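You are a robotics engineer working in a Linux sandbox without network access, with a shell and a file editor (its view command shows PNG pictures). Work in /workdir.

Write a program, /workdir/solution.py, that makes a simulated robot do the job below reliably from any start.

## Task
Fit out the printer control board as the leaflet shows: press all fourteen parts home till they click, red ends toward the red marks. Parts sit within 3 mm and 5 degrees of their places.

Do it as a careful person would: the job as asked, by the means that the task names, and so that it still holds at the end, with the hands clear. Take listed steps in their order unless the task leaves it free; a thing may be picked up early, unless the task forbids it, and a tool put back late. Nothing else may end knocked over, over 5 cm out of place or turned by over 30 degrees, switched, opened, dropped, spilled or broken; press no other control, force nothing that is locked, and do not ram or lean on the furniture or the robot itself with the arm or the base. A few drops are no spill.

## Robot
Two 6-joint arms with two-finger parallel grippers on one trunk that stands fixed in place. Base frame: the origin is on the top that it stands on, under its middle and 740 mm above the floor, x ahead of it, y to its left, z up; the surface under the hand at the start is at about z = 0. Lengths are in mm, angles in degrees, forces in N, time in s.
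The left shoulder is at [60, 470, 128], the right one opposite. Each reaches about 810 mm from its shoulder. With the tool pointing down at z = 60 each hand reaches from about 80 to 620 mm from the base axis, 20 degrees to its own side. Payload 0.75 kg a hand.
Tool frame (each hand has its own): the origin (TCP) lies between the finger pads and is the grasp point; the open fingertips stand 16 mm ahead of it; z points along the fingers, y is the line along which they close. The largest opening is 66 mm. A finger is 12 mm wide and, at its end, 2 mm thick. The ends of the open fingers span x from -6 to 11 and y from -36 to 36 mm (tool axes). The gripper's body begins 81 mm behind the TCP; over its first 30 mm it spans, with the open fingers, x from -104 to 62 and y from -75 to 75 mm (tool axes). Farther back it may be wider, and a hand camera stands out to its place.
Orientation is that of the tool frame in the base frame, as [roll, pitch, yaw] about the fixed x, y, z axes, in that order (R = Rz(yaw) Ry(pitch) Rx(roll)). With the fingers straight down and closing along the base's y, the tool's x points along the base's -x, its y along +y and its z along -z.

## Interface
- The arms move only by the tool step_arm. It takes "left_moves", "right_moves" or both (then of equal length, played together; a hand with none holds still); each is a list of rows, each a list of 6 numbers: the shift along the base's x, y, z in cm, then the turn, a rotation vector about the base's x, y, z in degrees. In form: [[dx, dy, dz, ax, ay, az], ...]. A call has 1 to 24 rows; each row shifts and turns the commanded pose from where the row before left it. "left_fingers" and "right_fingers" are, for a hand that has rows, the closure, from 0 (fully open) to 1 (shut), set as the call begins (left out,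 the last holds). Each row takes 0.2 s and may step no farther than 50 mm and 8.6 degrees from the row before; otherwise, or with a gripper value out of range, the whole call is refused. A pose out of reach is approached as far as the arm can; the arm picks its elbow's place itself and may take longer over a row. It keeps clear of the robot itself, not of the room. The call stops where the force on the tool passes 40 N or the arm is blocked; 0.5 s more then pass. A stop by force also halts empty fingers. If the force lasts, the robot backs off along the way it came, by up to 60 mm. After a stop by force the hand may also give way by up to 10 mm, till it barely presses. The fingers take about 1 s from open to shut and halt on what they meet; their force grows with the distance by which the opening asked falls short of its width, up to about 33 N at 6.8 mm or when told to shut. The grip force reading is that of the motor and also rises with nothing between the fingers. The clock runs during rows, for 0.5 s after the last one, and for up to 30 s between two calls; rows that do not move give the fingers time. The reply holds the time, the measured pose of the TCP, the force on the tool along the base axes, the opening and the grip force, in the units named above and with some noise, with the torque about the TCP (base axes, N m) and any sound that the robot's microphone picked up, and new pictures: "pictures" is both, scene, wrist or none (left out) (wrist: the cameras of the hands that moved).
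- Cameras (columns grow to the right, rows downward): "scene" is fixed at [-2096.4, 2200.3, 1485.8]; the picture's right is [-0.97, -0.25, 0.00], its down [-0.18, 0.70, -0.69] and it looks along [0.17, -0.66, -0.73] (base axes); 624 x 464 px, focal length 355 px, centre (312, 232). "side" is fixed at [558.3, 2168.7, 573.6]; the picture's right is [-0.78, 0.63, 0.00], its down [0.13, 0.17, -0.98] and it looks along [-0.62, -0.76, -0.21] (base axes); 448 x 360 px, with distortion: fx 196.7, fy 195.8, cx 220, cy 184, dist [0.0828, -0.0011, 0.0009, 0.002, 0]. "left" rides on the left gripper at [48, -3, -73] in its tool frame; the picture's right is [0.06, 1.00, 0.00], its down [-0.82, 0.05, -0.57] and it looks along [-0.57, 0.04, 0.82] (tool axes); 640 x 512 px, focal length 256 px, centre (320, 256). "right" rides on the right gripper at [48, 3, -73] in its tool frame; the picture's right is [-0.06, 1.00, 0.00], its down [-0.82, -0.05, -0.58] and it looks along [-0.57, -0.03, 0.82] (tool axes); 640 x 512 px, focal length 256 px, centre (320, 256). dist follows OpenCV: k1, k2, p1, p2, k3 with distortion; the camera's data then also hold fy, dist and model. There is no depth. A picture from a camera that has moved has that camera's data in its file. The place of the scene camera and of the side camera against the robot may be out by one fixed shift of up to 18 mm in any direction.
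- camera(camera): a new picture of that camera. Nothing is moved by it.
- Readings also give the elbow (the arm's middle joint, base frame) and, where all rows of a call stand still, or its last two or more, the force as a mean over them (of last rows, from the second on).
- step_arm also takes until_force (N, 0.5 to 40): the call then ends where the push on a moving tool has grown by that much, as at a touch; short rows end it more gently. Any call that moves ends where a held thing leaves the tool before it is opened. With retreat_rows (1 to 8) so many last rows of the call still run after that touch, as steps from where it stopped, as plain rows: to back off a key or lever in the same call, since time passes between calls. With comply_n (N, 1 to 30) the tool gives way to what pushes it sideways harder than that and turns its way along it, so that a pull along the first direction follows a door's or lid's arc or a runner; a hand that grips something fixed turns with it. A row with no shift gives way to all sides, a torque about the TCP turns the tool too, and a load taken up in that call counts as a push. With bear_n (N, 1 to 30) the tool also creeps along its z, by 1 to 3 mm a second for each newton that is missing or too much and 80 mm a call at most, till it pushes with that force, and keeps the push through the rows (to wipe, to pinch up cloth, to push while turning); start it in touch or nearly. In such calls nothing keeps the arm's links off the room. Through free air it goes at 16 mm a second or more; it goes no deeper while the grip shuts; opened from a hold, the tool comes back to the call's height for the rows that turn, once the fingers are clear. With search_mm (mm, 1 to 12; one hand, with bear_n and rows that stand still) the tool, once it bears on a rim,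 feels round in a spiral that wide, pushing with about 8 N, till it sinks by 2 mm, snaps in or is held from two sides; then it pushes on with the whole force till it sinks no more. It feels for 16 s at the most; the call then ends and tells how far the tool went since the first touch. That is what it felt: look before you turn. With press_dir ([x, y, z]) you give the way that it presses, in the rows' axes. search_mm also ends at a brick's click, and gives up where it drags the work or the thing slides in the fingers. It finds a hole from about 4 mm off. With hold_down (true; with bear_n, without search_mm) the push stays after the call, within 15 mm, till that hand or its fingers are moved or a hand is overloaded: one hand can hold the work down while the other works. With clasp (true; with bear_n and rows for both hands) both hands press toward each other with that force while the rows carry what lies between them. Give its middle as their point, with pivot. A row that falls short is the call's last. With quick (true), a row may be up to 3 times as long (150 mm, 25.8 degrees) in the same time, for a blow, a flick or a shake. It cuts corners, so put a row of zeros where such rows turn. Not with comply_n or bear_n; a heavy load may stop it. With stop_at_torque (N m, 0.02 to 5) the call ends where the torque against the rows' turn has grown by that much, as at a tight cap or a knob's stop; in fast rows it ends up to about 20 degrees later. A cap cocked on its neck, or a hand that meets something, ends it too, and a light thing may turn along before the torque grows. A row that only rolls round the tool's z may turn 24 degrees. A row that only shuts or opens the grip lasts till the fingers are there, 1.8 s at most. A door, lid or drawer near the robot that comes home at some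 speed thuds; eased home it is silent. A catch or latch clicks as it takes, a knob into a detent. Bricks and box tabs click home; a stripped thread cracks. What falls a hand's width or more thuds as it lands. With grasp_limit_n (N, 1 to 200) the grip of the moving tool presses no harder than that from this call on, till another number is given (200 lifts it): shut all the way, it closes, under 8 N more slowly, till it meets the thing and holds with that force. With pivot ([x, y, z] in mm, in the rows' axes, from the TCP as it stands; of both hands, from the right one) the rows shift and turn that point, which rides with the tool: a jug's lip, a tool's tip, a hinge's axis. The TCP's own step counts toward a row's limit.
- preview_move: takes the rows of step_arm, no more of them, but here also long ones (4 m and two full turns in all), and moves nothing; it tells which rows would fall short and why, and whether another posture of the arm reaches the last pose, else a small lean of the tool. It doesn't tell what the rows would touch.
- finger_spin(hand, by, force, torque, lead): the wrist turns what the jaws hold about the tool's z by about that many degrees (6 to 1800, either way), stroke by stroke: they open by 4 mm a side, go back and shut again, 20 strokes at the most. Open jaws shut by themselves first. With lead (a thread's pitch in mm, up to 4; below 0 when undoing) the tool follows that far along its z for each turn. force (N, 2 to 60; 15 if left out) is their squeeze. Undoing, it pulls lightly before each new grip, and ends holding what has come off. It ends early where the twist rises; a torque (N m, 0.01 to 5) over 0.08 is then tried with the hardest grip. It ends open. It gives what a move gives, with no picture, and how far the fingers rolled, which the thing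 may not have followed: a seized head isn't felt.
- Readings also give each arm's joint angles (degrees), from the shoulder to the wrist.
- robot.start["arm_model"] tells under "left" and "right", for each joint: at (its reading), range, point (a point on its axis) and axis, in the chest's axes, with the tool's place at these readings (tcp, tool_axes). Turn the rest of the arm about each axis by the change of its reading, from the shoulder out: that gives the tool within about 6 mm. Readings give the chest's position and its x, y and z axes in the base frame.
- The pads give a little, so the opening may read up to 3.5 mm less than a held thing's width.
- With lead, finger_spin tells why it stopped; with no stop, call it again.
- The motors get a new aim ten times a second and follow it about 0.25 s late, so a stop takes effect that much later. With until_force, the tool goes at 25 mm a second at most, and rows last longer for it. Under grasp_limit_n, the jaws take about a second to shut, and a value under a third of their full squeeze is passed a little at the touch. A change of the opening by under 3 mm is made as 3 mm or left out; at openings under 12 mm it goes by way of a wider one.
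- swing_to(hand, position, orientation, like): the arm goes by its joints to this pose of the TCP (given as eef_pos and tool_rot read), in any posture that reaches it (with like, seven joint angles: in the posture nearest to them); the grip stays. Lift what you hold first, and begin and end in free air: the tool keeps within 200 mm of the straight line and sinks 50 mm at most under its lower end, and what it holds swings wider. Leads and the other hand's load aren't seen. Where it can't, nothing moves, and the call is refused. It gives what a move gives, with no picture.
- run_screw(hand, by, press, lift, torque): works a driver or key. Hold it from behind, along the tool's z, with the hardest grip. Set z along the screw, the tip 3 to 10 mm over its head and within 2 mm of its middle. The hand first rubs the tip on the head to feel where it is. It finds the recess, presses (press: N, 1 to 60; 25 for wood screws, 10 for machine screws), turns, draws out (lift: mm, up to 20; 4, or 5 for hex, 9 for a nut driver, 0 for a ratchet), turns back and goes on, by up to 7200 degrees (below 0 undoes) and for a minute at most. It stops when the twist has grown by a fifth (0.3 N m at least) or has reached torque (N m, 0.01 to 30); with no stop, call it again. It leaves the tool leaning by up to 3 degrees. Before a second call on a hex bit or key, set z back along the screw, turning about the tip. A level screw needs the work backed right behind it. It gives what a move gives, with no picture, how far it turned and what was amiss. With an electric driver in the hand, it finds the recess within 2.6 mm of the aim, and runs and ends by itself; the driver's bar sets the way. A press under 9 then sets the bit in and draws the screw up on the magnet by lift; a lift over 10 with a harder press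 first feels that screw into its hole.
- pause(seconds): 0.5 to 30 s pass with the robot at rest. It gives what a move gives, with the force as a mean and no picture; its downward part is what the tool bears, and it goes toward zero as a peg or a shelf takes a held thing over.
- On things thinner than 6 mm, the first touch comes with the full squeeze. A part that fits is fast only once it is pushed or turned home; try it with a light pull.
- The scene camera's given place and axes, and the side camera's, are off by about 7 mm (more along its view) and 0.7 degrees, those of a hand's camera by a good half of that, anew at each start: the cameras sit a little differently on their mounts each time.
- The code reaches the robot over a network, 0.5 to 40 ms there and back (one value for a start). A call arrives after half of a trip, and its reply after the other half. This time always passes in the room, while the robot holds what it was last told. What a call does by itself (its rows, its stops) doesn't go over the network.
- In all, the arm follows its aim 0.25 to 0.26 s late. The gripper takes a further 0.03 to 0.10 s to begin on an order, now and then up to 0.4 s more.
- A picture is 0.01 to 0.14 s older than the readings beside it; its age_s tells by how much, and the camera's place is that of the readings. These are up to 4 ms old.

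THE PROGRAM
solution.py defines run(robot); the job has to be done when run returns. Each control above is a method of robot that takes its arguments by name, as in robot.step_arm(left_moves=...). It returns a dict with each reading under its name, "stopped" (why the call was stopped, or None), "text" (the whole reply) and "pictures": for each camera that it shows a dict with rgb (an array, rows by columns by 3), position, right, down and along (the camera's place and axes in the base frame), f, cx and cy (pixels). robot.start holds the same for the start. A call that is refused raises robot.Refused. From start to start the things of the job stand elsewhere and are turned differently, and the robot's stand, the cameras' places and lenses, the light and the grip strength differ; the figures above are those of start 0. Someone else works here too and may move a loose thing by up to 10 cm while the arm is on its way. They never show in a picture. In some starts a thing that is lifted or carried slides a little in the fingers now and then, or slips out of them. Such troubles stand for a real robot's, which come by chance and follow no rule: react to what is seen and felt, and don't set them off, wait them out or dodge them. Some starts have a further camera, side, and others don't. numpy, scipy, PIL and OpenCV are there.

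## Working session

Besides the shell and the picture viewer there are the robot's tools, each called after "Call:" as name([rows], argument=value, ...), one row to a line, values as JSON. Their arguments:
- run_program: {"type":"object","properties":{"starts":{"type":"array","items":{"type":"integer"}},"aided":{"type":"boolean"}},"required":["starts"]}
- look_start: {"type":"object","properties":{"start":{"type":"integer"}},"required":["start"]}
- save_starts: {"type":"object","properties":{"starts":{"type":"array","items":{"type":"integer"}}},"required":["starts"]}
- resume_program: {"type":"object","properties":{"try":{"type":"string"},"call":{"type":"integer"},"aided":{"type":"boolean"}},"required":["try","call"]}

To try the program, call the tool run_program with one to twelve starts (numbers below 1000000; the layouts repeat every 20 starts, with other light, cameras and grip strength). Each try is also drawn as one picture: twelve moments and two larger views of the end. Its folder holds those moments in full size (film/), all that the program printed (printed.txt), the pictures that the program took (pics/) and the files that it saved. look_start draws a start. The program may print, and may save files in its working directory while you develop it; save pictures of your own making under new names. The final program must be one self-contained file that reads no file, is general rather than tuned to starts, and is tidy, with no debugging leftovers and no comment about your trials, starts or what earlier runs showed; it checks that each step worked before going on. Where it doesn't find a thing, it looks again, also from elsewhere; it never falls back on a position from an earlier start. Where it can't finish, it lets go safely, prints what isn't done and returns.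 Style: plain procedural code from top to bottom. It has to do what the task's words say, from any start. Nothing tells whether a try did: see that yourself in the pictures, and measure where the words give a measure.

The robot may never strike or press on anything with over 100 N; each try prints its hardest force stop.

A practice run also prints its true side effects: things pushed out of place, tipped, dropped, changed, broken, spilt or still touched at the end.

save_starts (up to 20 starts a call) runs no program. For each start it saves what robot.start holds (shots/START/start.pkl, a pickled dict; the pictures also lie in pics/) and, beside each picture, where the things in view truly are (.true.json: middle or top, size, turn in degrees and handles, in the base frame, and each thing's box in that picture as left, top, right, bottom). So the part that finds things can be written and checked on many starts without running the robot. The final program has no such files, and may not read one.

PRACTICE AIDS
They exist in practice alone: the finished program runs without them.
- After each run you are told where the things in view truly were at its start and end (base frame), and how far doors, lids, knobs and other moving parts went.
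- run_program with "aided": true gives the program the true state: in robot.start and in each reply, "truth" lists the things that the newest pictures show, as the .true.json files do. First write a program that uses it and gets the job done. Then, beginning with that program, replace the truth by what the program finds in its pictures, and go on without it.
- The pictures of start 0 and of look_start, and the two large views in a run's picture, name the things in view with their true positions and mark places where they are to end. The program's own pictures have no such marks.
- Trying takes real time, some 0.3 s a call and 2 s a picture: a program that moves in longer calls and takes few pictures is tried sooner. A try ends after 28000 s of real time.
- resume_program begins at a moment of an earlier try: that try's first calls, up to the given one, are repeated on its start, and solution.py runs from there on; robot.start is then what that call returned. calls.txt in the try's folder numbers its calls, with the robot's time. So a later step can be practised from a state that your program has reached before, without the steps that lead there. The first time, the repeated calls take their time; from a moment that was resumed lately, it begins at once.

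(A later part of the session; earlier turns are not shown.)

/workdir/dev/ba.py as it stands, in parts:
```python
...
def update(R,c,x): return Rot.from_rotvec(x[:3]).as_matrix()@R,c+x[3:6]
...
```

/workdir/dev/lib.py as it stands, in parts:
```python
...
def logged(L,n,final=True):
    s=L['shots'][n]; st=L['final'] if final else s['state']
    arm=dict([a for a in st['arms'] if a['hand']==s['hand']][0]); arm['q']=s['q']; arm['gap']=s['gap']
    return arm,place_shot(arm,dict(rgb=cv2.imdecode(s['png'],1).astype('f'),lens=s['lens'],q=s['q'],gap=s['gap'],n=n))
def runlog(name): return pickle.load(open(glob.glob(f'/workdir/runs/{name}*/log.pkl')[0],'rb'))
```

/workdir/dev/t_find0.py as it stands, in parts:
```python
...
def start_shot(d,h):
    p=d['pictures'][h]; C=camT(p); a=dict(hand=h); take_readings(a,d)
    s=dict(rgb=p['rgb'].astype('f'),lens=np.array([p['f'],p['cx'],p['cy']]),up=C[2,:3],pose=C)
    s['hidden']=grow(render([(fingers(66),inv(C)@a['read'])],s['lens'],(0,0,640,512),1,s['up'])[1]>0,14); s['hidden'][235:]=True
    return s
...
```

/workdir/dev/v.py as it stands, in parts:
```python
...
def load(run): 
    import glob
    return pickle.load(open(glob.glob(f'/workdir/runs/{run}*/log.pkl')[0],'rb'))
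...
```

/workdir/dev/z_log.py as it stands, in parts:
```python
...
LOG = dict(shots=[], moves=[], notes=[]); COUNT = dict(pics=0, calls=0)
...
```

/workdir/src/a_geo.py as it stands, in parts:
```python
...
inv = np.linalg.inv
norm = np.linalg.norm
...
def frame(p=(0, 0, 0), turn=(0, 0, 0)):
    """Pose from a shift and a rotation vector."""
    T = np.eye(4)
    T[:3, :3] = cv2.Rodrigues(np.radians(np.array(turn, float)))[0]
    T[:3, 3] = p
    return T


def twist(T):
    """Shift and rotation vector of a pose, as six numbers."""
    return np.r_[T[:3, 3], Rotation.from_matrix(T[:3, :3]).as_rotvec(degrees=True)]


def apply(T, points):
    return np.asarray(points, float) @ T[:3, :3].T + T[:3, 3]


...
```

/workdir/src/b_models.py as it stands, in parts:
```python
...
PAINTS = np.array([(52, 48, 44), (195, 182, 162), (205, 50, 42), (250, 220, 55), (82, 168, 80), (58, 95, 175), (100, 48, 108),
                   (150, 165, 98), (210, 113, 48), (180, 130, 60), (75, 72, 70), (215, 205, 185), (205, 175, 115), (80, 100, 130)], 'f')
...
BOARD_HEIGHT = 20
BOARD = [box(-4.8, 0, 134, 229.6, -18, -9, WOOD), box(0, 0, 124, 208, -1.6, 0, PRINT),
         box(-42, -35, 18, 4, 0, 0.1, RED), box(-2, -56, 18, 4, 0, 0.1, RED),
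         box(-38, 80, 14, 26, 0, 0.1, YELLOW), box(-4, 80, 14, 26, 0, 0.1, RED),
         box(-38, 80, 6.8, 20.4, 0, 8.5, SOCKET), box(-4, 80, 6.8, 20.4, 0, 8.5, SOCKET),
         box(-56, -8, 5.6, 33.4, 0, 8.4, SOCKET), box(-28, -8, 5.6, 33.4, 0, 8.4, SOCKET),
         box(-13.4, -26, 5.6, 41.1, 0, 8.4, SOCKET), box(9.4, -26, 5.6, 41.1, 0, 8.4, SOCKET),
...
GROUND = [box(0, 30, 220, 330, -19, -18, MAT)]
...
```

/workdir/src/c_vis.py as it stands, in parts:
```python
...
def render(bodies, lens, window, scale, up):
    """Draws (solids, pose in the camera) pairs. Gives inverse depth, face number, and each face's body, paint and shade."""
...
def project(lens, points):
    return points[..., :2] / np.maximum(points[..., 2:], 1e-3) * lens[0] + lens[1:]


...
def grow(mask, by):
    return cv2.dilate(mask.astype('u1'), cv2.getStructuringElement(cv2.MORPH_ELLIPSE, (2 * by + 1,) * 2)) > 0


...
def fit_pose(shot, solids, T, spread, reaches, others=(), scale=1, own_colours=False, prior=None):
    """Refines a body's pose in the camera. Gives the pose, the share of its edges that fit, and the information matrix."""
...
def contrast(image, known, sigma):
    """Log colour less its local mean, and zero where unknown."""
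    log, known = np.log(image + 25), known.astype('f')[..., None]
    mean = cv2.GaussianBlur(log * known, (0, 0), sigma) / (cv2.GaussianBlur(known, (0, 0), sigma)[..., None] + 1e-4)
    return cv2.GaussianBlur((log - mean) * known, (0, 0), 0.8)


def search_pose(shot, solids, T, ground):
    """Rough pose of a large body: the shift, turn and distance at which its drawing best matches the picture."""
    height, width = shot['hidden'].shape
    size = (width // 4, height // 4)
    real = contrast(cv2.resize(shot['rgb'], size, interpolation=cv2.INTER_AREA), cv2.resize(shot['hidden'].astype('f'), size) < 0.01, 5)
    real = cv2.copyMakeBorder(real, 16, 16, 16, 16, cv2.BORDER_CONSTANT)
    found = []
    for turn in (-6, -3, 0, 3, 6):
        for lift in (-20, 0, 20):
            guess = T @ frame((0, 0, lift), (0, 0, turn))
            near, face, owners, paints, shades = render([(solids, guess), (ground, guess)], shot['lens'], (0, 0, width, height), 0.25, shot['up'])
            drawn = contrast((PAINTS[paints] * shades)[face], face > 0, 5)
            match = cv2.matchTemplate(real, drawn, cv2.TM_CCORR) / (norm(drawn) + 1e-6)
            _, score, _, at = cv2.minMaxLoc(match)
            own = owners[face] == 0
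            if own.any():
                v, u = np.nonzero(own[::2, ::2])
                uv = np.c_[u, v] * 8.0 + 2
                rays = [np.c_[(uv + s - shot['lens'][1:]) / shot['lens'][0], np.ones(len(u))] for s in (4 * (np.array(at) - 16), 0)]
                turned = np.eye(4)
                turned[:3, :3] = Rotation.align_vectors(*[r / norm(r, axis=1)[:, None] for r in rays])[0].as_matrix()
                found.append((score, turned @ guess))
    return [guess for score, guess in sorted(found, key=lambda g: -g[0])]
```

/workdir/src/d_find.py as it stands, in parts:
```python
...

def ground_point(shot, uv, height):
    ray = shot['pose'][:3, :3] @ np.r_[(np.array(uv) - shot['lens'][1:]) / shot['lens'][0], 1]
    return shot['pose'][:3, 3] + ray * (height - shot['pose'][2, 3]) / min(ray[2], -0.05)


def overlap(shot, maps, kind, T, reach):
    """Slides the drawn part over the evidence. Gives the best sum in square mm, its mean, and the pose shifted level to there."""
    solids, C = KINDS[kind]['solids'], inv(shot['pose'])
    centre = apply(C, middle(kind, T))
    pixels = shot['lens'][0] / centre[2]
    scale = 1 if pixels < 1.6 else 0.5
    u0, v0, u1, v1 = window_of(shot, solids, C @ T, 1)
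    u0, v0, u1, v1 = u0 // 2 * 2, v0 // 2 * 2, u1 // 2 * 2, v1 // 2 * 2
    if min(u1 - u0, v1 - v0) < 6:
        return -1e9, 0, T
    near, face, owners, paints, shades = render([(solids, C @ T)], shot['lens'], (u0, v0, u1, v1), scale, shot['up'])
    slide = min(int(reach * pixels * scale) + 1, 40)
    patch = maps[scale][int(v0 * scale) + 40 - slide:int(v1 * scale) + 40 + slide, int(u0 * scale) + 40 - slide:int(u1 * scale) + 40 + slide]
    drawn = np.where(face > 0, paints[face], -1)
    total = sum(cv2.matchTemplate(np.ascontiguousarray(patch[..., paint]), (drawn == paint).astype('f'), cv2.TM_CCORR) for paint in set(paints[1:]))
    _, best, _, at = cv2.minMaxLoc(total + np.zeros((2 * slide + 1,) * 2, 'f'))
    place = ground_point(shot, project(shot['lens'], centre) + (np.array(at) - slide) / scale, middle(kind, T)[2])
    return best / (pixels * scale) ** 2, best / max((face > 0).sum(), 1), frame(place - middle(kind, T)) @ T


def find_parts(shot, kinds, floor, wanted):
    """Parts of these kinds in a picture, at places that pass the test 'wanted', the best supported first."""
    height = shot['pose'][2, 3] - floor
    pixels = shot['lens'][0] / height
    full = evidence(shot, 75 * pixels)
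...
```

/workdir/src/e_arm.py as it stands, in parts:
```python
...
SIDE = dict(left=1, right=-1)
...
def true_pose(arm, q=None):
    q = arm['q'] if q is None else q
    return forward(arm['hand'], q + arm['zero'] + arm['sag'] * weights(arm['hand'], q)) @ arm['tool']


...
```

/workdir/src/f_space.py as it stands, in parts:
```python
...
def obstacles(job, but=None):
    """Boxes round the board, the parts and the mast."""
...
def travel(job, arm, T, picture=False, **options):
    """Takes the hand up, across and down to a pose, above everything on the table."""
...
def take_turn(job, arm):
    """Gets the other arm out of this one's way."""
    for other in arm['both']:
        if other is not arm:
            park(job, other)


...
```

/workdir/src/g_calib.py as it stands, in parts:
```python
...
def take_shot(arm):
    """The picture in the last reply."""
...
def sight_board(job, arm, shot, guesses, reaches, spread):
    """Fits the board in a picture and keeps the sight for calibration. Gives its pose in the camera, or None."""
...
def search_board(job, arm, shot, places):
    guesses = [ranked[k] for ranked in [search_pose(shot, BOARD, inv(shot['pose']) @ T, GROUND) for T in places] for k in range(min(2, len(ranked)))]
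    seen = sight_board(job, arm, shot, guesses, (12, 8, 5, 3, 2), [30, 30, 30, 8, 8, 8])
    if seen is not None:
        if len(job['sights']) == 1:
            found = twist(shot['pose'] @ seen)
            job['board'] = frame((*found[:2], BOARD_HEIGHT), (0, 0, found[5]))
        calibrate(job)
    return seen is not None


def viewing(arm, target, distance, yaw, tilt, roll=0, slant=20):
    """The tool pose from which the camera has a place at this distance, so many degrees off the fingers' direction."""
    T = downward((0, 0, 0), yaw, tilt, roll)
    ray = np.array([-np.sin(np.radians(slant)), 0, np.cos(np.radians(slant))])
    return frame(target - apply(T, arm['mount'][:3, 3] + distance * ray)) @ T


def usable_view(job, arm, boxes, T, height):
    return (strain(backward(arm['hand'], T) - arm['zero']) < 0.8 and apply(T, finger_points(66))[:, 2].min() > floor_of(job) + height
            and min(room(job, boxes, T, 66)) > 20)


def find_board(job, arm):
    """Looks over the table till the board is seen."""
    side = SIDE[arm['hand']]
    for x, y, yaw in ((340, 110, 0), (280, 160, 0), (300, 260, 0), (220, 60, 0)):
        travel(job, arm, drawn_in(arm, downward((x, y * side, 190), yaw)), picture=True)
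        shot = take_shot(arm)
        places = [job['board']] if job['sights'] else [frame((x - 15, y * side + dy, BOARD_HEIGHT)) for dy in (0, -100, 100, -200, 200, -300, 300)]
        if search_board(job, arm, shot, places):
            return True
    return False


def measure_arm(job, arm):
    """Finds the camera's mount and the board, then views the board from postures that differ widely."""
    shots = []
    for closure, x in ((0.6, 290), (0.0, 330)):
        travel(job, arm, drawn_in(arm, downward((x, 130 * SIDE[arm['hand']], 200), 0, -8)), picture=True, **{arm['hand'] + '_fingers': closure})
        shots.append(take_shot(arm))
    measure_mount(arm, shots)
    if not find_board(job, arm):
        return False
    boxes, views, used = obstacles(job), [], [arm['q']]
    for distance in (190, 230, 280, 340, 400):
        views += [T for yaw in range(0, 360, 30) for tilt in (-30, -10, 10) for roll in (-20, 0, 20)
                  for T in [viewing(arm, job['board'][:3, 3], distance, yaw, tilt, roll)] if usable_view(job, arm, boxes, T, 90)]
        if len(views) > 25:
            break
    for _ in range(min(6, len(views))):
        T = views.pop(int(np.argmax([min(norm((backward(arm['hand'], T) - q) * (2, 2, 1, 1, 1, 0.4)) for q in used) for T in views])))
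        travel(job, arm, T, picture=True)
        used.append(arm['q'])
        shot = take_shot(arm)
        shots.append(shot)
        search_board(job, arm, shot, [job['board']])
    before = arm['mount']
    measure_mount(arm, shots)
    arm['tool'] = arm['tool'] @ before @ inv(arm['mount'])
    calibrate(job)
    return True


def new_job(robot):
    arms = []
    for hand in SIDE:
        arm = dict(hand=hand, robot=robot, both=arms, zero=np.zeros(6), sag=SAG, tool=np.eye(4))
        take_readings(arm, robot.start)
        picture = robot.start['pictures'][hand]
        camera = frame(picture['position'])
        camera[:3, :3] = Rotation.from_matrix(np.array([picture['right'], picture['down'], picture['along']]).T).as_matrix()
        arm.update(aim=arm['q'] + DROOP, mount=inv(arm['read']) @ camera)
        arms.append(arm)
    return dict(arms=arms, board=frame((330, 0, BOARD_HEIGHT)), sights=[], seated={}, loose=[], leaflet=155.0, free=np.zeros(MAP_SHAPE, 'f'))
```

```bash
cd /workdir && python3 - <<'E'
import re
p='src/c_vis.py'; s=open(p).read()
i=s.index('def search_pose')
s=s[:i]+'''def ground_point(shot, uv, height):
    ray = shot['pose'][:3, :3] @ np.r_[(np.array(uv) - shot['lens'][1:]) / shot['lens'][0], 1]
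    return shot['pose'][:3, 3] + ray * (height - shot['pose'][2, 3]) / min(ray[2], -0.05)


def search_pose(shot, solids, ground, guesses):
    """Rough poses of a large flat body in the camera, where its drawing best matches the picture; the best first."""
    height, width = shot['hidden'].shape
    size = (width // 4, height // 4)
    real = contrast(cv2.resize(shot['rgb'], size, interpolation=cv2.INTER_AREA), cv2.resize(shot['hidden'].astype('f'), size) < 0.01, 5)

    def slid(T, reach):
        C = inv(shot['pose']) @ T
        near, face, owners, paints, shades = render([(solids, C), (ground, C)], shot['lens'], (0, 0, width, height), 0.25, shot['up'])
        own = (owners[face] == 0) & ~shot['hidden'][2::4, 2::4]
        if own.sum() < 200:
            return 0, T
        drawn = contrast((PAINTS[paints] * shades)[face], face > 0, 5)
        match = cv2.matchTemplate(np.pad(real, ((reach, reach), (reach, reach), (0, 0))), drawn, cv2.TM_CCORR) / norm(drawn)
        _, score, _, at = cv2.minMaxLoc(match)
        uv = 4 * np.argwhere(own).mean(0)[::-1]
        return score, frame(ground_point(shot, uv + 4 * (np.array(at) - reach), T[2, 3]) - ground_point(shot, uv, T[2, 3])) @ T

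    found = sorted((slid(slid(T, 20)[1], 6) for T in guesses), key=lambda f: -f[0])[:3]
    for step in (1, 1, 0.6, 0.4, 0.25):
        for change in np.diag([0, 0, 14, 4, 4, 4])[2:] * step:
            found = [max(f, *[slid(f[1] @ frame(s * change[:3], s * change[3:]), 4) for s in (-1, 1)], key=lambda f: f[0]) for f in found]
    return [inv(shot['pose']) @ T for score, T in sorted(found, key=lambda f: -f[0])]
'''
open(p,'w').write(s)
p='src/d_find.py'; s=open(p).read()
i=s.index('def ground_point'); j=s.index('def overlap'); s=s[:i]+s[j:]
open(p,'w').write(s)
p='src/g_calib.py'; s=open(p).read()
s=s.replace('''    guesses = [ranked[k] for ranked in [search_pose(shot, BOARD, inv(shot['pose']) @ T, GROUND) for T in places] for k in range(min(2, len(ranked)))]
    seen = sight_board(job, arm, shot, guesses, (12, 8, 5, 3, 2), [30, 30, 30, 8, 8, 8])''','''    seen = sight_board(job, arm, shot, search_pose(shot, BOARD, GROUND, places), (8, 5, 3, 2), [30, 30, 30, 8, 8, 8])''')
s=s.replace('''        places = [job['board']] if job['sights'] else [frame((x - 15, y * side + dy, BOARD_HEIGHT)) for dy in (0, -100, 100, -200, 200, -300, 300)]
''','''        places = [frame((a, b, BOARD_HEIGHT)) for a in (250, 310, 370) for b in range(-240, 241, 60)]
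        if job['sights']:
            places = around(job['board'])
''')
s=s.replace("search_board(job, arm, shot, [job['board']])","search_board(job, arm, shot, around(job['board']))")
s=s.replace('''def viewing(''','''def around(T):
    return [T @ frame((x, y, 0)) for x, y in ((0, 0), (30, 0), (-30, 0), (0, 30), (0, -30))]


def viewing(''')
open(p,'w').write(s)
E
cat > dev/t1.py <<'E'
from lib import *
L=runlog('011_start0')
places=[frame((a, b, BOARD_HEIGHT)) for a in (250, 310, 370) for b in range(-240, 241, 60)]
def test(shot,name):
    t0=time.time(); out=[]
    for g in search_pose(shot,BOARD,GROUND,places):
        T,sc,_=fit_pose(shot,BOARD,g,[30,30,30,8,8,8],(8,5,3,2)); out.append(f"{sc:.2f} {twist(shot['pose']@T)[:2].round()}")
    print(name,*out,f'{time.time()-t0:.1f}s',flush=True)
for n in range(8): test(logged(L,n,False)[1],n)
from t_find0 import start_shot
for k in range(0,20,2):
    d=pickle.load(open(f'/workdir/shots/{k}/start.pkl','rb'))
    for h in SIDE: test(start_shot(d,h),f'{k}{h}')
E
./py dev/t1.py
```

```text
0 0.80 [353.  68.] 0.79 [353.  68.] 0.80 [353.  68.] 1.3s
1 0.79 [354.  71.] 0.78 [354.  71.] 0.80 [354.  71.] 1.3s
2 0.76 [355.  62.] 0.74 [355.  62.] 0.74 [355.  62.] 1.4s
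3 0.85 [359.  58.] 0.84 [359.  58.] 0.85 [359.  58.] 1.3s
4 0.72 [373.  59.] 0.72 [373.  59.] 0.72 [373.  59.] 1.1s
5 0.77 [345.  52.] 0.78 [345.  52.] 0.79 [345.  52.] 1.3s
6 0.70 [323.  46.] 0.71 [323.  46.] 0.71 [323.  46.] 1.4s
7 0.63 [323.  45.] 0.63 [323.  45.] 0.64 [323.  45.] 1.4s
0left 0.78 [326.  39.] 0.80 [326.  39.] 0.21 [290.  39.] 1.3s
0right 0.76 [351.  71.] 0.76 [351.  71.] 0.76 [351.  71.] 1.5s
2left 0.71 [338.  33.] 0.70 [338.  33.] 0.70 [338.  33.] 1.4s
2right 0.78 [325.  51.] 0.80 [325.  51.] 0.79 [325.  51.] 1.4s
4left 0.80 [344.  40.] 0.81 [344.  40.] 0.80 [344.  40.] 1.3s
4right 0.78 [338.  39.] 0.77 [338.  39.] 0.77 [338.  39.] 1.4s
6left 0.79 [316.   1.] 0.78 [316.   1.] 0.79 [316.   1.] 1.1s
6right 0.73 [288.  -5.] 0.73 [288.  -5.] 0.73 [288.  -5.] 1.4s
8left 0.78 [342.  -9.] 0.78 [342.  -9.] 0.78 [342.  -9.] 1.4s
8right 0.76 [353. -17.] 0.73 [353. -17.] 0.74 [353. -17.] 1.4s
10left 0.88 [341.  43.] 0.88 [341.  43.] 0.88 [341.  43.] 1.3s
10right 0.75 [337.  53.] 0.74 [337.  53.] 0.75 [337.  53.] 1.3s
12left 0.73 [350.  41.] 0.71 [350.  41.] 0.72 [350.  41.] 1.4s
12right 0.69 [355.  50.] 0.68 [355.  50.] 0.67 [355.  50.] 1.3s
14left 0.81 [356. -57.] 0.80 [356. -57.] 0.81 [356. -57.] 1.3s
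14right 0.71 [330. -54.] 0.70 [330. -54.] 0.72 [330. -54.] 1.3s
16left 0.85 [333. -77.] 0.85 [333. -77.] 0.86 [333. -77.] 1.3s
16right 0.81 [338. -37.] 0.80 [338. -37.] 0.79 [338. -37.] 1.3s
18left 0.71 [298.   4.] 0.69 [298.   4.] 0.69 [298.   4.] 1.4s
18right 0.70 [305.  12.] 0.70 [305.  11.] 0.71 [305.  11.] 1.4s
```

```bash
cd /workdir && cat > src/h_survey.py <<'E'


# Surveying the table.

SPOTS = np.array([(x, y, 8) for x in range(30, 571, 15) for y in range(-450, 421, 15)], float)


def spots_in_view(arm, camera):
    """Which spots of the table a camera pose shows well."""
    uv = project(arm['lens'], apply(inv(camera), SPOTS))
    u, v = np.clip(uv, 0, np.array(arm['clear'].shape[::-1]) - 1).astype(int).T
    return arm['clear'][v, u] & (norm(SPOTS - camera[:3, 3], axis=1) < min(350, 1.35 * camera[2, 3]))


def survey_views(job, arm):
    shot = [shot for shot in arm['shots'] if shot['gap'] > 60][-1]
    arm.update(lens=shot['lens'], clear=~grow(np.pad(shot['hidden'], 1, constant_values=True), 16)[1:-1, 1:-1])
    boxes = obstacles(job)
    views = [viewing(arm, np.array([x, y, 0]), 250, yaw, tilt, slant=7) for x in range(70, 561, 70) for y in range(-385, 386, 70)
             for yaw, tilt in ((0, 0), (0, -15), (90, 0), (-90, 0), (180, 12), (-50 * SIDE[arm['hand']], -15))]
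    return [(T, spots_in_view(arm, T @ arm['mount'])) for T in views if usable_view(job, arm, boxes, T, 90)]


def next_view(job):
    """The view that shows most of what has been seen least, and how many such spots it is worth."""
    x, y, _ = apply(inv(job['board']), SPOTS).T
    worth = 0.15 ** job['looked'] * ((abs(x) > 70) | (abs(y) > 110)) * (x < job['leaflet'] + 30) * (norm(SPOTS, axis=1) > 55)
    gain, arm, T = max(((worth[seen].sum() * (1.0 if arm is job['active'] else 0.7), arm, T) for arm in job['arms'] for T, seen in arm['views']),
                       key=lambda view: view[0])
    return gain, arm, T
E
python3 - <<'E'
p='/workdir/src/g_calib.py'; s=open(p).read()
s=s.replace("    shots = []\n    for closure","    shots = arm['shots']\n    for closure").replace("tool=np.eye(4))","tool=np.eye(4), shots=[])")
s=s.replace("leaflet=155.0, free","active=None, looked=np.zeros(len(SPOTS)), leaflet=155.0, free")
open(p,'w').write(s)
p='/workdir/src/f_space.py'; s=open(p).read()
s=s.replace('''way."""
    for other''','''way."""
    job['active'] = arm
    for other''')
open(p,'w').write(s)
E
cat > dev/x_survey.py <<'E'


NAME={'stepper driver':'driver','red fuse':'red fuse','yellow fuse':'yellow fuse','plug-in relay':'relay','terminal block':'terminal','processor module':'processor','display module':'display','menu knob':'knob'}
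def run(robot):
    job = new_job(robot)
    for arm in job['arms'][::-1]:
        take_turn(job, arm)
        print(measure_arm(job, arm), len(job['sights']), end=' ')
    print('board', twist(job['board']), np.std([twist(inv(job['board']) @ true_pose(job['arms'][i], q) @ job['arms'][i]['mount'] @ s) for i, q, s, w in job['sights']], 0))
    for arm in job['arms']: arm['views'] = survey_views(job, arm)
    LOG['survey0'] = len(LOG['shots']); gains = []
    while True:
        gain, arm, T = next_view(job)
        if job['looked'].any() and (gain < 22 or len(gains) > 17): break
        take_turn(job, arm); travel(job, arm, T, picture=True); s = take_shot(arm); job['looked'] += spots_in_view(arm, s['pose']); gains.append(round(gain))
    print([len(a['views']) for a in job['arms']], gains, 'unseen', (job['looked'] == 0).sum())
    LOG['close0'] = len(LOG['shots'])
    things = {}
    for s in LOG['shots']:
        tr = s['truth']; tr = tr['things'] if isinstance(tr, dict) and 'things' in tr else tr
        for t in tr:
            if t['name'] in NAME: things[(t['name'], tuple(np.round(np.array(t['centre']) / 1)))] = t
    print(len(things)); rng = np.random.default_rng(0); boxes = obstacles(job)
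    for t in sorted(things.values(), key=lambda t: -t['centre'][1]):
        c = np.array(t['centre']); arm = job['arms'][int(c[1] < 0)]
        for k in range(200):
            T = viewing(arm, c, 150 + k / 3, rng.uniform(-180, 180), rng.uniform(-10, 10) * (1 + k / 60), 0, 17)
            if usable_view(job, arm, boxes, T, 40): break
        else: print('no view', c); continue
        take_turn(job, arm); travel(job, arm, T, picture=True); take_shot(arm); LOG['shots'][-1]['target'] = t
E
./mk dev/x_survey.py dev/z_log.py
```

```text
1037 solution.py
```

Call:
run_program(starts=[101,106,113,116,119,108], aided=true)

```text
start 101: the program crashed; ended at 327 s after 74 calls; force stops 0; side effects: none; picture: runs/012_start101/film.png
truly, at the start (base frame, mm): stepper driver middle [486.0, 97.0, 12.0], turned 148.0 degrees; stepper driver middle [451.0, -3.0, 14.0], turned -177.0 degrees; plug-in relay middle [383.0, 254.0, 17.0], turned 38.0 degrees; yellow fuse middle [483.0, -96.0, 5.0], turned 157.0 degrees; plug-in relay middle [293.0, 221.0, 17.0], turned -44.0 degrees; terminal block middle [505.0, 46.0, 9.0], turned -163.0 degrees; terminal block middle [472.0, -55.0, 14.0], turned 60.0 degrees; terminal block middle [282.0, -204.0, 12.0], turned 80.0 degrees; display module middle [243.0, 58.0, 10.0], turned 13.0 degrees; leaflet middle [616.0, 66.0, 133.0], turned -89.0 degrees; scrap tray middle [350.0, 383.0, 13.0], turned -90.0 degrees; new gear middle [215.0, 453.0, 9.0], turned -90.0 degrees
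truly, at the end (base frame, mm): stepper driver middle [130.0, 17.0, 12.0], turned -6.0 degrees; stepper driver middle [486.0, 97.0, 12.0], turned 148.0 degrees; stepper driver middle [451.0, -3.0, 14.0], turned -177.0 degrees; stepper driver middle [111.0, 170.0, 12.0], turned 112.0 degrees; red fuse middle [155.0, 57.0, 3.0], turned -1.0 degrees; yellow fuse middle [483.0, -96.0, 5.0], turned 157.0 degrees; terminal block middle [505.0, 46.0, 9.0], turned -163.0 degrees; terminal block middle [472.0, -55.0, 14.0], turned 60.0 degrees; terminal block middle [282.0, -204.0, 12.0], turned 80.0 degrees; processor module middle [162.0, -59.0, 7.0], turned 112.0 degrees; display module middle [243.0, 58.0, 10.0], turned 13.0 degrees; menu knob middle [181.0, 176.0, 9.0], turned -50.0 degrees; scrap tray middle [350.0, 383.0, 13.0], turned -90.0 degrees; leaflet middle [616.0, 66.0, 133.0], turned -89.0 degrees
True 7 True 14 board [349.84  47.29  19.68   0.02  -0.06  -0.27] [0.27 0.21 0.18 0.11 0.25 0.06]
[246, 246] [355, 313, 245, 218, 153, 146, 117, 104, 84, 45, 32, 30, 31] unseen 81
14
Traceback (most recent call last):
  File "solution.py", line 1007, in <lambda>
    inner = globals()[name]; globals()[name] = lambda *a, **k: fn(inner, *a, **k)
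                                                               ~~^^^^^^^^^^^^^^^^
  File "solution.py", line 1037, in _
    LOG['final'] = state_of(JOB[0]); LOG['job'] = {k: v for k, v in JOB[0].items() if k != 'arms'}; pickle.dump(LOG, open('log.pkl', 'wb')); print('cpu', round(time.process_time() - t0), 'pics', len(LOG['shots']))
                                                                                                    ~~~~~~~~~~~^^^^^^^^^^^^^^^^^^^^^^^^^^^^
AttributeError: Can't get local object '_.<locals>.R'

start 106: the program crashed; ended at 339 s after 79 calls; force stops 0; side effects: none; picture: runs/012_start106/film.png
truly, at the start (base frame, mm): stepper driver middle [225.0, 211.0, 14.0], turned -4.0 degrees; stepper driver middle [367.0, 127.0, 14.0], turned -137.0 degrees; stepper driver middle [212.0, 137.0, 14.0], turned -112.0 degrees; stepper driver middle [169.0, 205.0, 14.0], turned 9.0 degrees; red fuse middle [122.0, -135.0, 3.0], turned 67.0 degrees; plug-in relay middle [322.0, 126.0, 17.0], turned -53.0 degrees; yellow fuse middle [337.0, 176.0, 5.0], turned 139.0 degrees; plug-in relay middle [482.0, 248.0, 15.0], turned -123.0 degrees; terminal block middle [212.0, -173.0, 17.0], turned -109.0 degrees; terminal block middle [69.0, -130.0, 12.0], turned 176.0 degrees; terminal block middle [380.0, -2.0, 14.0], turned -171.0 degrees; processor module middle [87.0, 106.0, 7.0], turned 23.0 degrees; display module middle [140.0, 27.0, 10.0], turned -144.0 degrees; menu knob middle [418.0, -117.0, 10.0], turned 106.0 degrees; scrap tray middle [300.0, 333.0, 13.0], turned -90.0 degrees; new gear middle [165.0, 402.0, 9.0], turned -90.0 degrees
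truly, at the end (base frame, mm): stepper driver middle [225.0, 211.0, 14.0], turned -4.0 degrees; stepper driver middle [367.0, 127.0, 14.0], turned -137.0 degrees; stepper driver middle [212.0, 137.0, 14.0], turned -112.0 degrees; stepper driver middle [169.0, 205.0, 14.0], turned 9.0 degrees; red fuse middle [122.0, -135.0, 3.0], turned 67.0 degrees; plug-in relay middle [322.0, 126.0, 17.0], turned -53.0 degrees; yellow fuse middle [337.0, 176.0, 5.0], turned 139.0 degrees; plug-in relay middle [482.0, 248.0, 15.0], turned -123.0 degrees; terminal block middle [212.0, -173.0, 17.0], turned -109.0 degrees; terminal block middle [69.0, -130.0, 12.0], turned 176.0 degrees; terminal block middle [380.0, -2.0, 14.0], turned -171.0 degrees; processor module middle [87.0, 106.0, 7.0], turned 23.0 degrees; display module middle [140.0, 27.0, 10.0], turned -144.0 degrees; menu knob middle [418.0, -117.0, 10.0], turned 106.0 degrees; new gear middle [165.0, 402.0, 9.0], turned -90.0 degrees; scrap tray middle [300.0, 333.0, 13.0], turned -90.0 degrees
True 7 True 14 board [292.68  -1.73  19.93   0.2   -0.03   0.69] [0.22 0.31 0.36 0.09 0.26 0.05]
[233, 244] [365, 275, 255, 261, 170, 116, 61, 52, 39, 36, 35] unseen 353
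14
Traceback (most recent call last):
  File "solution.py", line 1007, in <lambda>
    inner = globals()[name]; globals()[name] = lambda *a, **k: fn(inner, *a, **k)
                                                               ~~^^^^^^^^^^^^^^^^
  File "solution.py", line 1037, in _
    LOG['final'] = state_of(JOB[0]); LOG['job'] = {k: v for k, v in JOB[0].items() if k != 'arms'}; pickle.dump(LOG, open('log.pkl', 'wb')); print('cpu', round(time.process_time() - t0), 'pics', len(LOG['shots']))
                                                                                                    ~~~~~~~~~~~^^^^^^^^^^^^^^^^^^^^^^^^^^^^
AttributeError: Can't get local object '_.<locals>.R'

start 113: the program crashed; ended at 324 s after 79 calls; force stops 0; side effects: none; picture: runs/012_start113/film.png
truly, at the start (base frame, mm): stepper driver middle [199.0, -80.0, 14.0], turned 49.0 degrees; stepper driver middle [433.0, -87.0, 14.0], turned -128.0 degrees; stepper driver middle [205.0, 22.0, 14.0], turned -35.0 degrees; stepper driver middle [459.0, 169.0, 14.0], turned -19.0 degrees; red fuse middle [231.0, -251.0, 5.0], turned -35.0 degrees; plug-in relay middle [338.0, -286.0, 13.0], turned -146.0 degrees; yellow fuse middle [483.0, -135.0, 5.0], turned -152.0 degrees; plug-in relay middle [476.0, 80.0, 17.0], turned 92.0 degrees; terminal block middle [336.0, -419.0, 7.0], turned 155.0 degrees; processor module middle [449.0, -15.0, 9.0], turned 26.0 degrees; display module middle [374.0, -11.0, 10.0], turned 172.0 degrees; menu knob middle [250.0, 18.0, 10.0], turned 25.0 degrees; leaflet middle [620.0, -155.0, 133.0], turned -91.0 degrees; scrap tray middle [350.0, 183.0, 13.0], turned -90.0 degrees; new gear middle [215.0, 253.0, 9.0], turned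 -90.0 degrees; worn gear middle [405.0, 338.0, 9.0], turned -90.0 degrees
truly, at the end (base frame, mm): stepper driver middle [199.0, -80.0, 14.0], turned 49.0 degrees; stepper driver middle [433.0, -87.0, 14.0], turned -128.0 degrees; stepper driver middle [205.0, 22.0, 14.0], turned -35.0 degrees; stepper driver middle [459.0, 169.0, 14.0], turned -19.0 degrees; red fuse middle [231.0, -251.0, 5.0], turned -35.0 degrees; plug-in relay middle [338.0, -286.0, 13.0], turned -146.0 degrees; yellow fuse middle [461.0, -211.0, 5.0], turned -171.0 degrees; plug-in relay middle [476.0, 80.0, 17.0], turned 92.0 degrees; terminal block middle [144.0, -149.0, 12.0], turned 94.0 degrees; terminal block middle [169.0, -216.0, 12.0], turned 176.0 degrees; terminal block middle [336.0, -419.0, 7.0], turned 155.0 degrees; processor module middle [449.0, -15.0, 9.0], turned 26.0 degrees; display module middle [374.0, -11.0, 10.0], turned 172.0 degrees; menu knob middle [250.0, 18.0, 10.0], turned 25.0 degrees; cooling fan middle [380.0, 488.0, 7.0], turned -90.0 degrees; worn gear middle [405.0, 338.0, 9.0], turned -90.0 degrees
True 7 True 14 board [ 343.65 -154.21   19.25    0.07   -0.13    0.13] [0.23 0.16 0.38 0.15 0.24 0.07]
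[250, 250] [423, 299, 226, 262, 246, 110, 140, 84, 45, 40, 43, 30] unseen 161
14
Traceback (most recent call last):
  File "solution.py", line 1007, in <lambda>
    inner = globals()[name]; globals()[name] = lambda *a, **k: fn(inner, *a, **k)
                                                               ~~^^^^^^^^^^^^^^^^
  File "solution.py", line 1037, in _
    LOG['final'] = state_of(JOB[0]); LOG['job'] = {k: v for k, v in JOB[0].items() if k != 'arms'}; pickle.dump(LOG, open('log.pkl', 'wb')); print('cpu', round(time.process_time() - t0), 'pics', len(LOG['shots']))
                                                                                                    ~~~~~~~~~~~^^^^^^^^^^^^^^^^^^^^^^^^^^^^
AttributeError: Can't get local object '_.<locals>.R'

start 116: the program crashed; ended at 335 s after 76 calls; force stops 0; side effects: none; picture: runs/012_start116/film.png
truly, at the start (base frame, mm): stepper driver middle [504.0, 180.0, 12.0], turned -40.0 degrees; stepper driver middle [319.0, 79.0, 14.0], turned -78.0 degrees; stepper driver middle [251.0, 25.0, 14.0], turned 96.0 degrees; plug-in relay middle [424.0, 182.0, 17.0], turned 159.0 degrees; yellow fuse middle [281.0, -180.0, 5.0], turned -5.0 degrees; plug-in relay middle [389.0, 94.0, 17.0], turned 156.0 degrees; terminal block middle [465.0, 45.0, 14.0], turned 169.0 degrees; display module middle [442.0, -161.0, 10.0], turned 18.0 degrees; menu knob middle [286.0, 136.0, 10.0], turned 127.0 degrees; scrap tray middle [350.0, 283.0, 13.0], turned -90.0 degrees; leaflet middle [611.0, -130.0, 133.0], turned -90.0 degrees; worn gear middle [405.0, 438.0, 9.0], turned -90.0 degrees
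truly, at the end (base frame, mm): stepper driver middle [504.0, 180.0, 12.0], turned -40.0 degrees; stepper driver middle [319.0, 79.0, 14.0], turned -78.0 degrees; stepper driver middle [134.0, -86.0, 12.0], turned -9.0 degrees; stepper driver middle [251.0, 25.0, 14.0], turned 96.0 degrees; red fuse middle [162.0, -7.0, 3.0], turned 47.0 degrees; plug-in relay middle [424.0, 182.0, 17.0], turned 159.0 degrees; yellow fuse middle [281.0, -180.0, 5.0], turned -5.0 degrees; plug-in relay middle [389.0, 94.0, 17.0], turned 156.0 degrees; terminal block middle [201.0, -3.0, 14.0], turned -4.0 degrees; terminal block middle [465.0, 45.0, 14.0], turned 169.0 degrees; terminal block middle [204.0, -159.0, 14.0], turned -103.0 degrees; processor module middle [164.0, -259.0, 7.0], turned -60.0 degrees; display module middle [442.0, -161.0, 10.0], turned 18.0 degrees; menu knob middle [286.0, 136.0, 10.0], turned 127.0 degrees; new gear middle [215.0, 353.0, 9.0], turned -90.0 degrees; scrap tray middle [350.0, 283.0, 13.0], turned -90.0 degrees
True 7 True 14 board [337.89 -50.    17.37  -0.1    0.06   0.48] [0.23 0.29 0.3  0.12 0.28 0.1 ]
[250, 250] [385, 281, 259, 254, 203, 169, 86, 64, 78, 42, 27, 26] unseen 101
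14
Traceback (most recent call last):
  File "solution.py", line 1007, in <lambda>
    inner = globals()[name]; globals()[name] = lambda *a, **k: fn(inner, *a, **k)
                                                               ~~^^^^^^^^^^^^^^^^
  File "solution.py", line 1037, in _
    LOG['final'] = state_of(JOB[0]); LOG['job'] = {k: v for k, v in JOB[0].items() if k != 'arms'}; pickle.dump(LOG, open('log.pkl', 'wb')); print('cpu', round(time.process_time() - t0), 'pics', len(LOG['shots']))
                                                                                                    ~~~~~~~~~~~^^^^^^^^^^^^^^^^^^^^^^^^^^^^
AttributeError: Can't get local object '_.<locals>.R'

start 119: the program crashed; ended at 341 s after 81 calls; force stops 0; side effects: none; picture: runs/012_start119/film.png
truly, at the start (base frame, mm): stepper driver middle [269.0, -2.0, 14.0], turned 61.0 degrees; stepper driver middle [428.0, -25.0, 14.0], turned -89.0 degrees; stepper driver middle [370.0, 76.0, 14.0], turned -66.0 degrees; red fuse middle [480.0, -232.0, 5.0], turned 120.0 degrees; plug-in relay middle [446.0, -188.0, 17.0], turned 124.0 degrees; plug-in relay middle [363.0, -11.0, 10.0], turned 20.0 degrees; terminal block middle [455.0, -278.0, 14.0], turned 124.0 degrees; terminal block middle [202.0, -92.0, 14.0], turned 64.0 degrees; terminal block middle [378.0, 13.0, 14.0], turned 95.0 degrees; processor module middle [541.0, 103.0, 7.0], turned 112.0 degrees; display module middle [318.0, 67.0, 10.0], turned -96.0 degrees; menu knob middle [263.0, -404.0, 8.0], turned -61.0 degrees; scrap tray middle [350.0, 183.0, 13.0], turned -90.0 degrees; leaflet middle [615.0, -182.0, 133.0], turned -88.0 degrees; worn gear middle [405.0, 338.0, 9.0],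 turned -90.0 degrees; leaflet middle [619.0, 368.0, 133.0], turned -90.0 degrees
truly, at the end (base frame, mm): stepper driver middle [269.0, -2.0, 14.0], turned 61.0 degrees; stepper driver middle [428.0, -25.0, 14.0], turned -89.0 degrees; stepper driver middle [370.0, 76.0, 14.0], turned -66.0 degrees; stepper driver middle [156.0, -194.0, 12.0], turned -45.0 degrees; plug-in relay middle [446.0, -188.0, 17.0], turned 124.0 degrees; yellow fuse middle [77.0, -165.0, 3.0], turned -167.0 degrees; plug-in relay middle [363.0, -11.0, 10.0], turned 20.0 degrees; terminal block middle [455.0, -278.0, 14.0], turned 124.0 degrees; terminal block middle [202.0, -92.0, 14.0], turned 64.0 degrees; terminal block middle [378.0, 13.0, 14.0], turned 95.0 degrees; display module middle [318.0, 67.0, 10.0], turned -96.0 degrees; menu knob middle [263.0, -404.0, 8.0], turned -61.0 degrees; scrap tray middle [350.0, 183.0, 13.0], turned -90.0 degrees; leaflet middle [615.0, -182.0, 133.0], turned -88.0 degrees; leaflet middle [619.0, 368.0, 133.0], turned -90.0 degrees
True 7 True 14 board [ 345.54 -150.88   18.72    0.07    0.07    0.15] [0.24 0.18 0.18 0.18 0.26 0.04]
[248, 247] [420, 313, 242, 261, 170, 130, 113, 120, 71, 51, 48, 33, 26] unseen 89
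14
Traceback (most recent call last):
  File "solution.py", line 1007, in <lambda>
    inner = globals()[name]; globals()[name] = lambda *a, **k: fn(inner, *a, **k)
                                                               ~~^^^^^^^^^^^^^^^^
  File "solution.py", line 1037, in _
    LOG['final'] = state_of(JOB[0]); LOG['job'] = {k: v for k, v in JOB[0].items() if k != 'arms'}; pickle.dump(LOG, open('log.pkl', 'wb')); print('cpu', round(time.process_time() - t0), 'pics', len(LOG['shots']))
                                                                                                    ~~~~~~~~~~~^^^^^^^^^^^^^^^^^^^^^^^^^^^^
AttributeError: Can't get local object '_.<locals>.R'

start 108: the program crashed; ended at 326 s after 77 calls; force stops 0; side effects: none; picture: runs/012_start108/film.png
truly, at the start (base frame, mm): stepper driver middle [516.0, 231.0, 12.0], turned 51.0 degrees; stepper driver middle [373.0, 190.0, 14.0], turned -156.0 degrees; stepper driver middle [439.0, 28.0, 14.0], turned -29.0 degrees; stepper driver middle [248.0, 86.0, 14.0], turned -154.0 degrees; plug-in relay middle [339.0, 136.0, 10.0], turned -180.0 degrees; terminal block middle [311.0, -288.0, 12.0], turned 29.0 degrees; terminal block middle [463.0, -118.0, 14.0], turned 54.0 degrees; processor module middle [427.0, 233.0, 9.0], turned -106.0 degrees; display module middle [244.0, -62.0, 10.0], turned -20.0 degrees; scrap tray middle [350.0, 333.0, 13.0], turned -90.0 degrees; leaflet middle [623.0, -19.0, 133.0], turned -90.0 degrees; worn gear middle [405.0, 488.0, 9.0], turned -90.0 degrees; leaflet middle [618.0, 518.0, 133.0], turned -90.0 degrees
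truly, at the end (base frame, mm): stepper driver middle [516.0, 231.0, 12.0], turned 51.0 degrees; stepper driver middle [373.0, 190.0, 14.0], turned -156.0 degrees; stepper driver middle [248.0, 86.0, 14.0], turned -154.0 degrees; red fuse middle [91.0, -202.0, 3.0], turned -17.0 degrees; plug-in relay middle [339.0, 136.0, 10.0], turned -180.0 degrees; yellow fuse middle [102.0, -110.0, 3.0], turned -42.0 degrees; plug-in relay middle [164.0, 182.0, 11.0], turned 135.0 degrees; terminal block middle [311.0, -288.0, 12.0], turned 29.0 degrees; terminal block middle [142.0, -116.0, 12.0], turned 88.0 degrees; processor module middle [427.0, 233.0, 9.0], turned -106.0 degrees; display module middle [244.0, -62.0, 10.0], turned -20.0 degrees; menu knob middle [192.0, 5.0, 10.0], turned 105.0 degrees; scrap tray middle [350.0, 333.0, 13.0], turned -90.0 degrees; worn gear middle [405.0, 488.0, 9.0], turned -90.0 degrees; cooling fan middle [380.0, 638.0, 7.0], turned -90.0 degrees; leaflet middle [623.0, -19.0, 133.0], turned -90.0 degrees
True 7 True 14 board [345.93   2.1   17.65  -0.04   0.1    0.72] [0.29 0.25 0.26 0.1  0.28 0.07]
[245, 245] [359, 300, 233, 224, 190, 151, 130, 91, 70, 59, 30, 27] unseen 134
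14
Traceback (most recent call last):
  File "solution.py", line 1007, in <lambda>
    inner = globals()[name]; globals()[name] = lambda *a, **k: fn(inner, *a, **k)
                                                               ~~^^^^^^^^^^^^^^^^
  File "solution.py", line 1037, in _
    LOG['final'] = state_of(JOB[0]); LOG['job'] = {k: v for k, v in JOB[0].items() if k != 'arms'}; pickle.dump(LOG, open('log.pkl', 'wb')); print('cpu', round(time.process_time() - t0), 'pics', len(LOG['shots']))
                                                                                                    ~~~~~~~~~~~^^^^^^^^^^^^^^^^^^^^^^^^^^^^
AttributeError: Can't get local object '_.<locals>.R'
```

```bash
cd /workdir && ls runs/012_start101 && ls runs/012_start101/pics | head -8 && ls runs/012_start101/pics | wc -l && cat runs/012_start101/pics/$(ls runs/012_start101/pics | grep json | sed -n 8p) | head -c 600; echo; head -c 700 runs/012_start101/calls.txt; sed -i "s/if k != 'arms'}/if k not in ('arms', 'active')}/" dev/z_log.py
```

```text
calls.txt
film
film.png
log.pkl
pics
printed.txt
solution.py
000_left.json
000_left.png
000_right.json
000_right.png
000_scene.json
000_scene.png
000_side.json
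000_side.png
98
{"position": [370.3, 68.2, 195.9], "right": [0.4405, -0.8951, 0.0687], "down": [-0.8206, -0.3704, 0.4353], "along": [-0.3641, -0.2481, -0.8977], "f": 256.2, "cx": 320.0, "cy": 256.0, "age_s": 0.063}
1 4.2 s step_arm
2 7.3 s step_arm
3 9.7 s step_arm
4 12.6 s step_arm
5 19.4 s step_arm
6 22.0 s step_arm
7 27.8 s step_arm
8 34.3 s step_arm
9 37.3 s step_arm
10 43.2 s step_arm
11 48.9 s step_arm
12 55.4 s step_arm
13 57.6 s step_arm
14 67.2 s step_arm
15 71.0 s step_arm
16 75.6 s step_arm
17 79.0 s step_arm
18 82.1 s step_arm
19 88.8 s step_arm
20 91.1 s step_arm
21 96.5 s step_arm
22 102.9 s step_arm
23 107.5 s step_arm
24 112.0 s step_arm
25 117.0 s step_arm
26 123.5 s step_arm
27 124.6 s step_arm
28 133.5 s step_arm
29 137.9 s step_arm
30 143.3 s step_arm
31 144.6 s step_arm
32 150.0 s step_arm
33 151.7 s step_arm
34 156.5 s step_arm
35 161.7 s step_arm
36 167.0 s step_arm
37 167.7 s st
```

```bash
cd /workdir && rm -rf runs/012_* && ./mk dev/x_survey.py dev/z_log.py
```

```text
1037 solution.py
```

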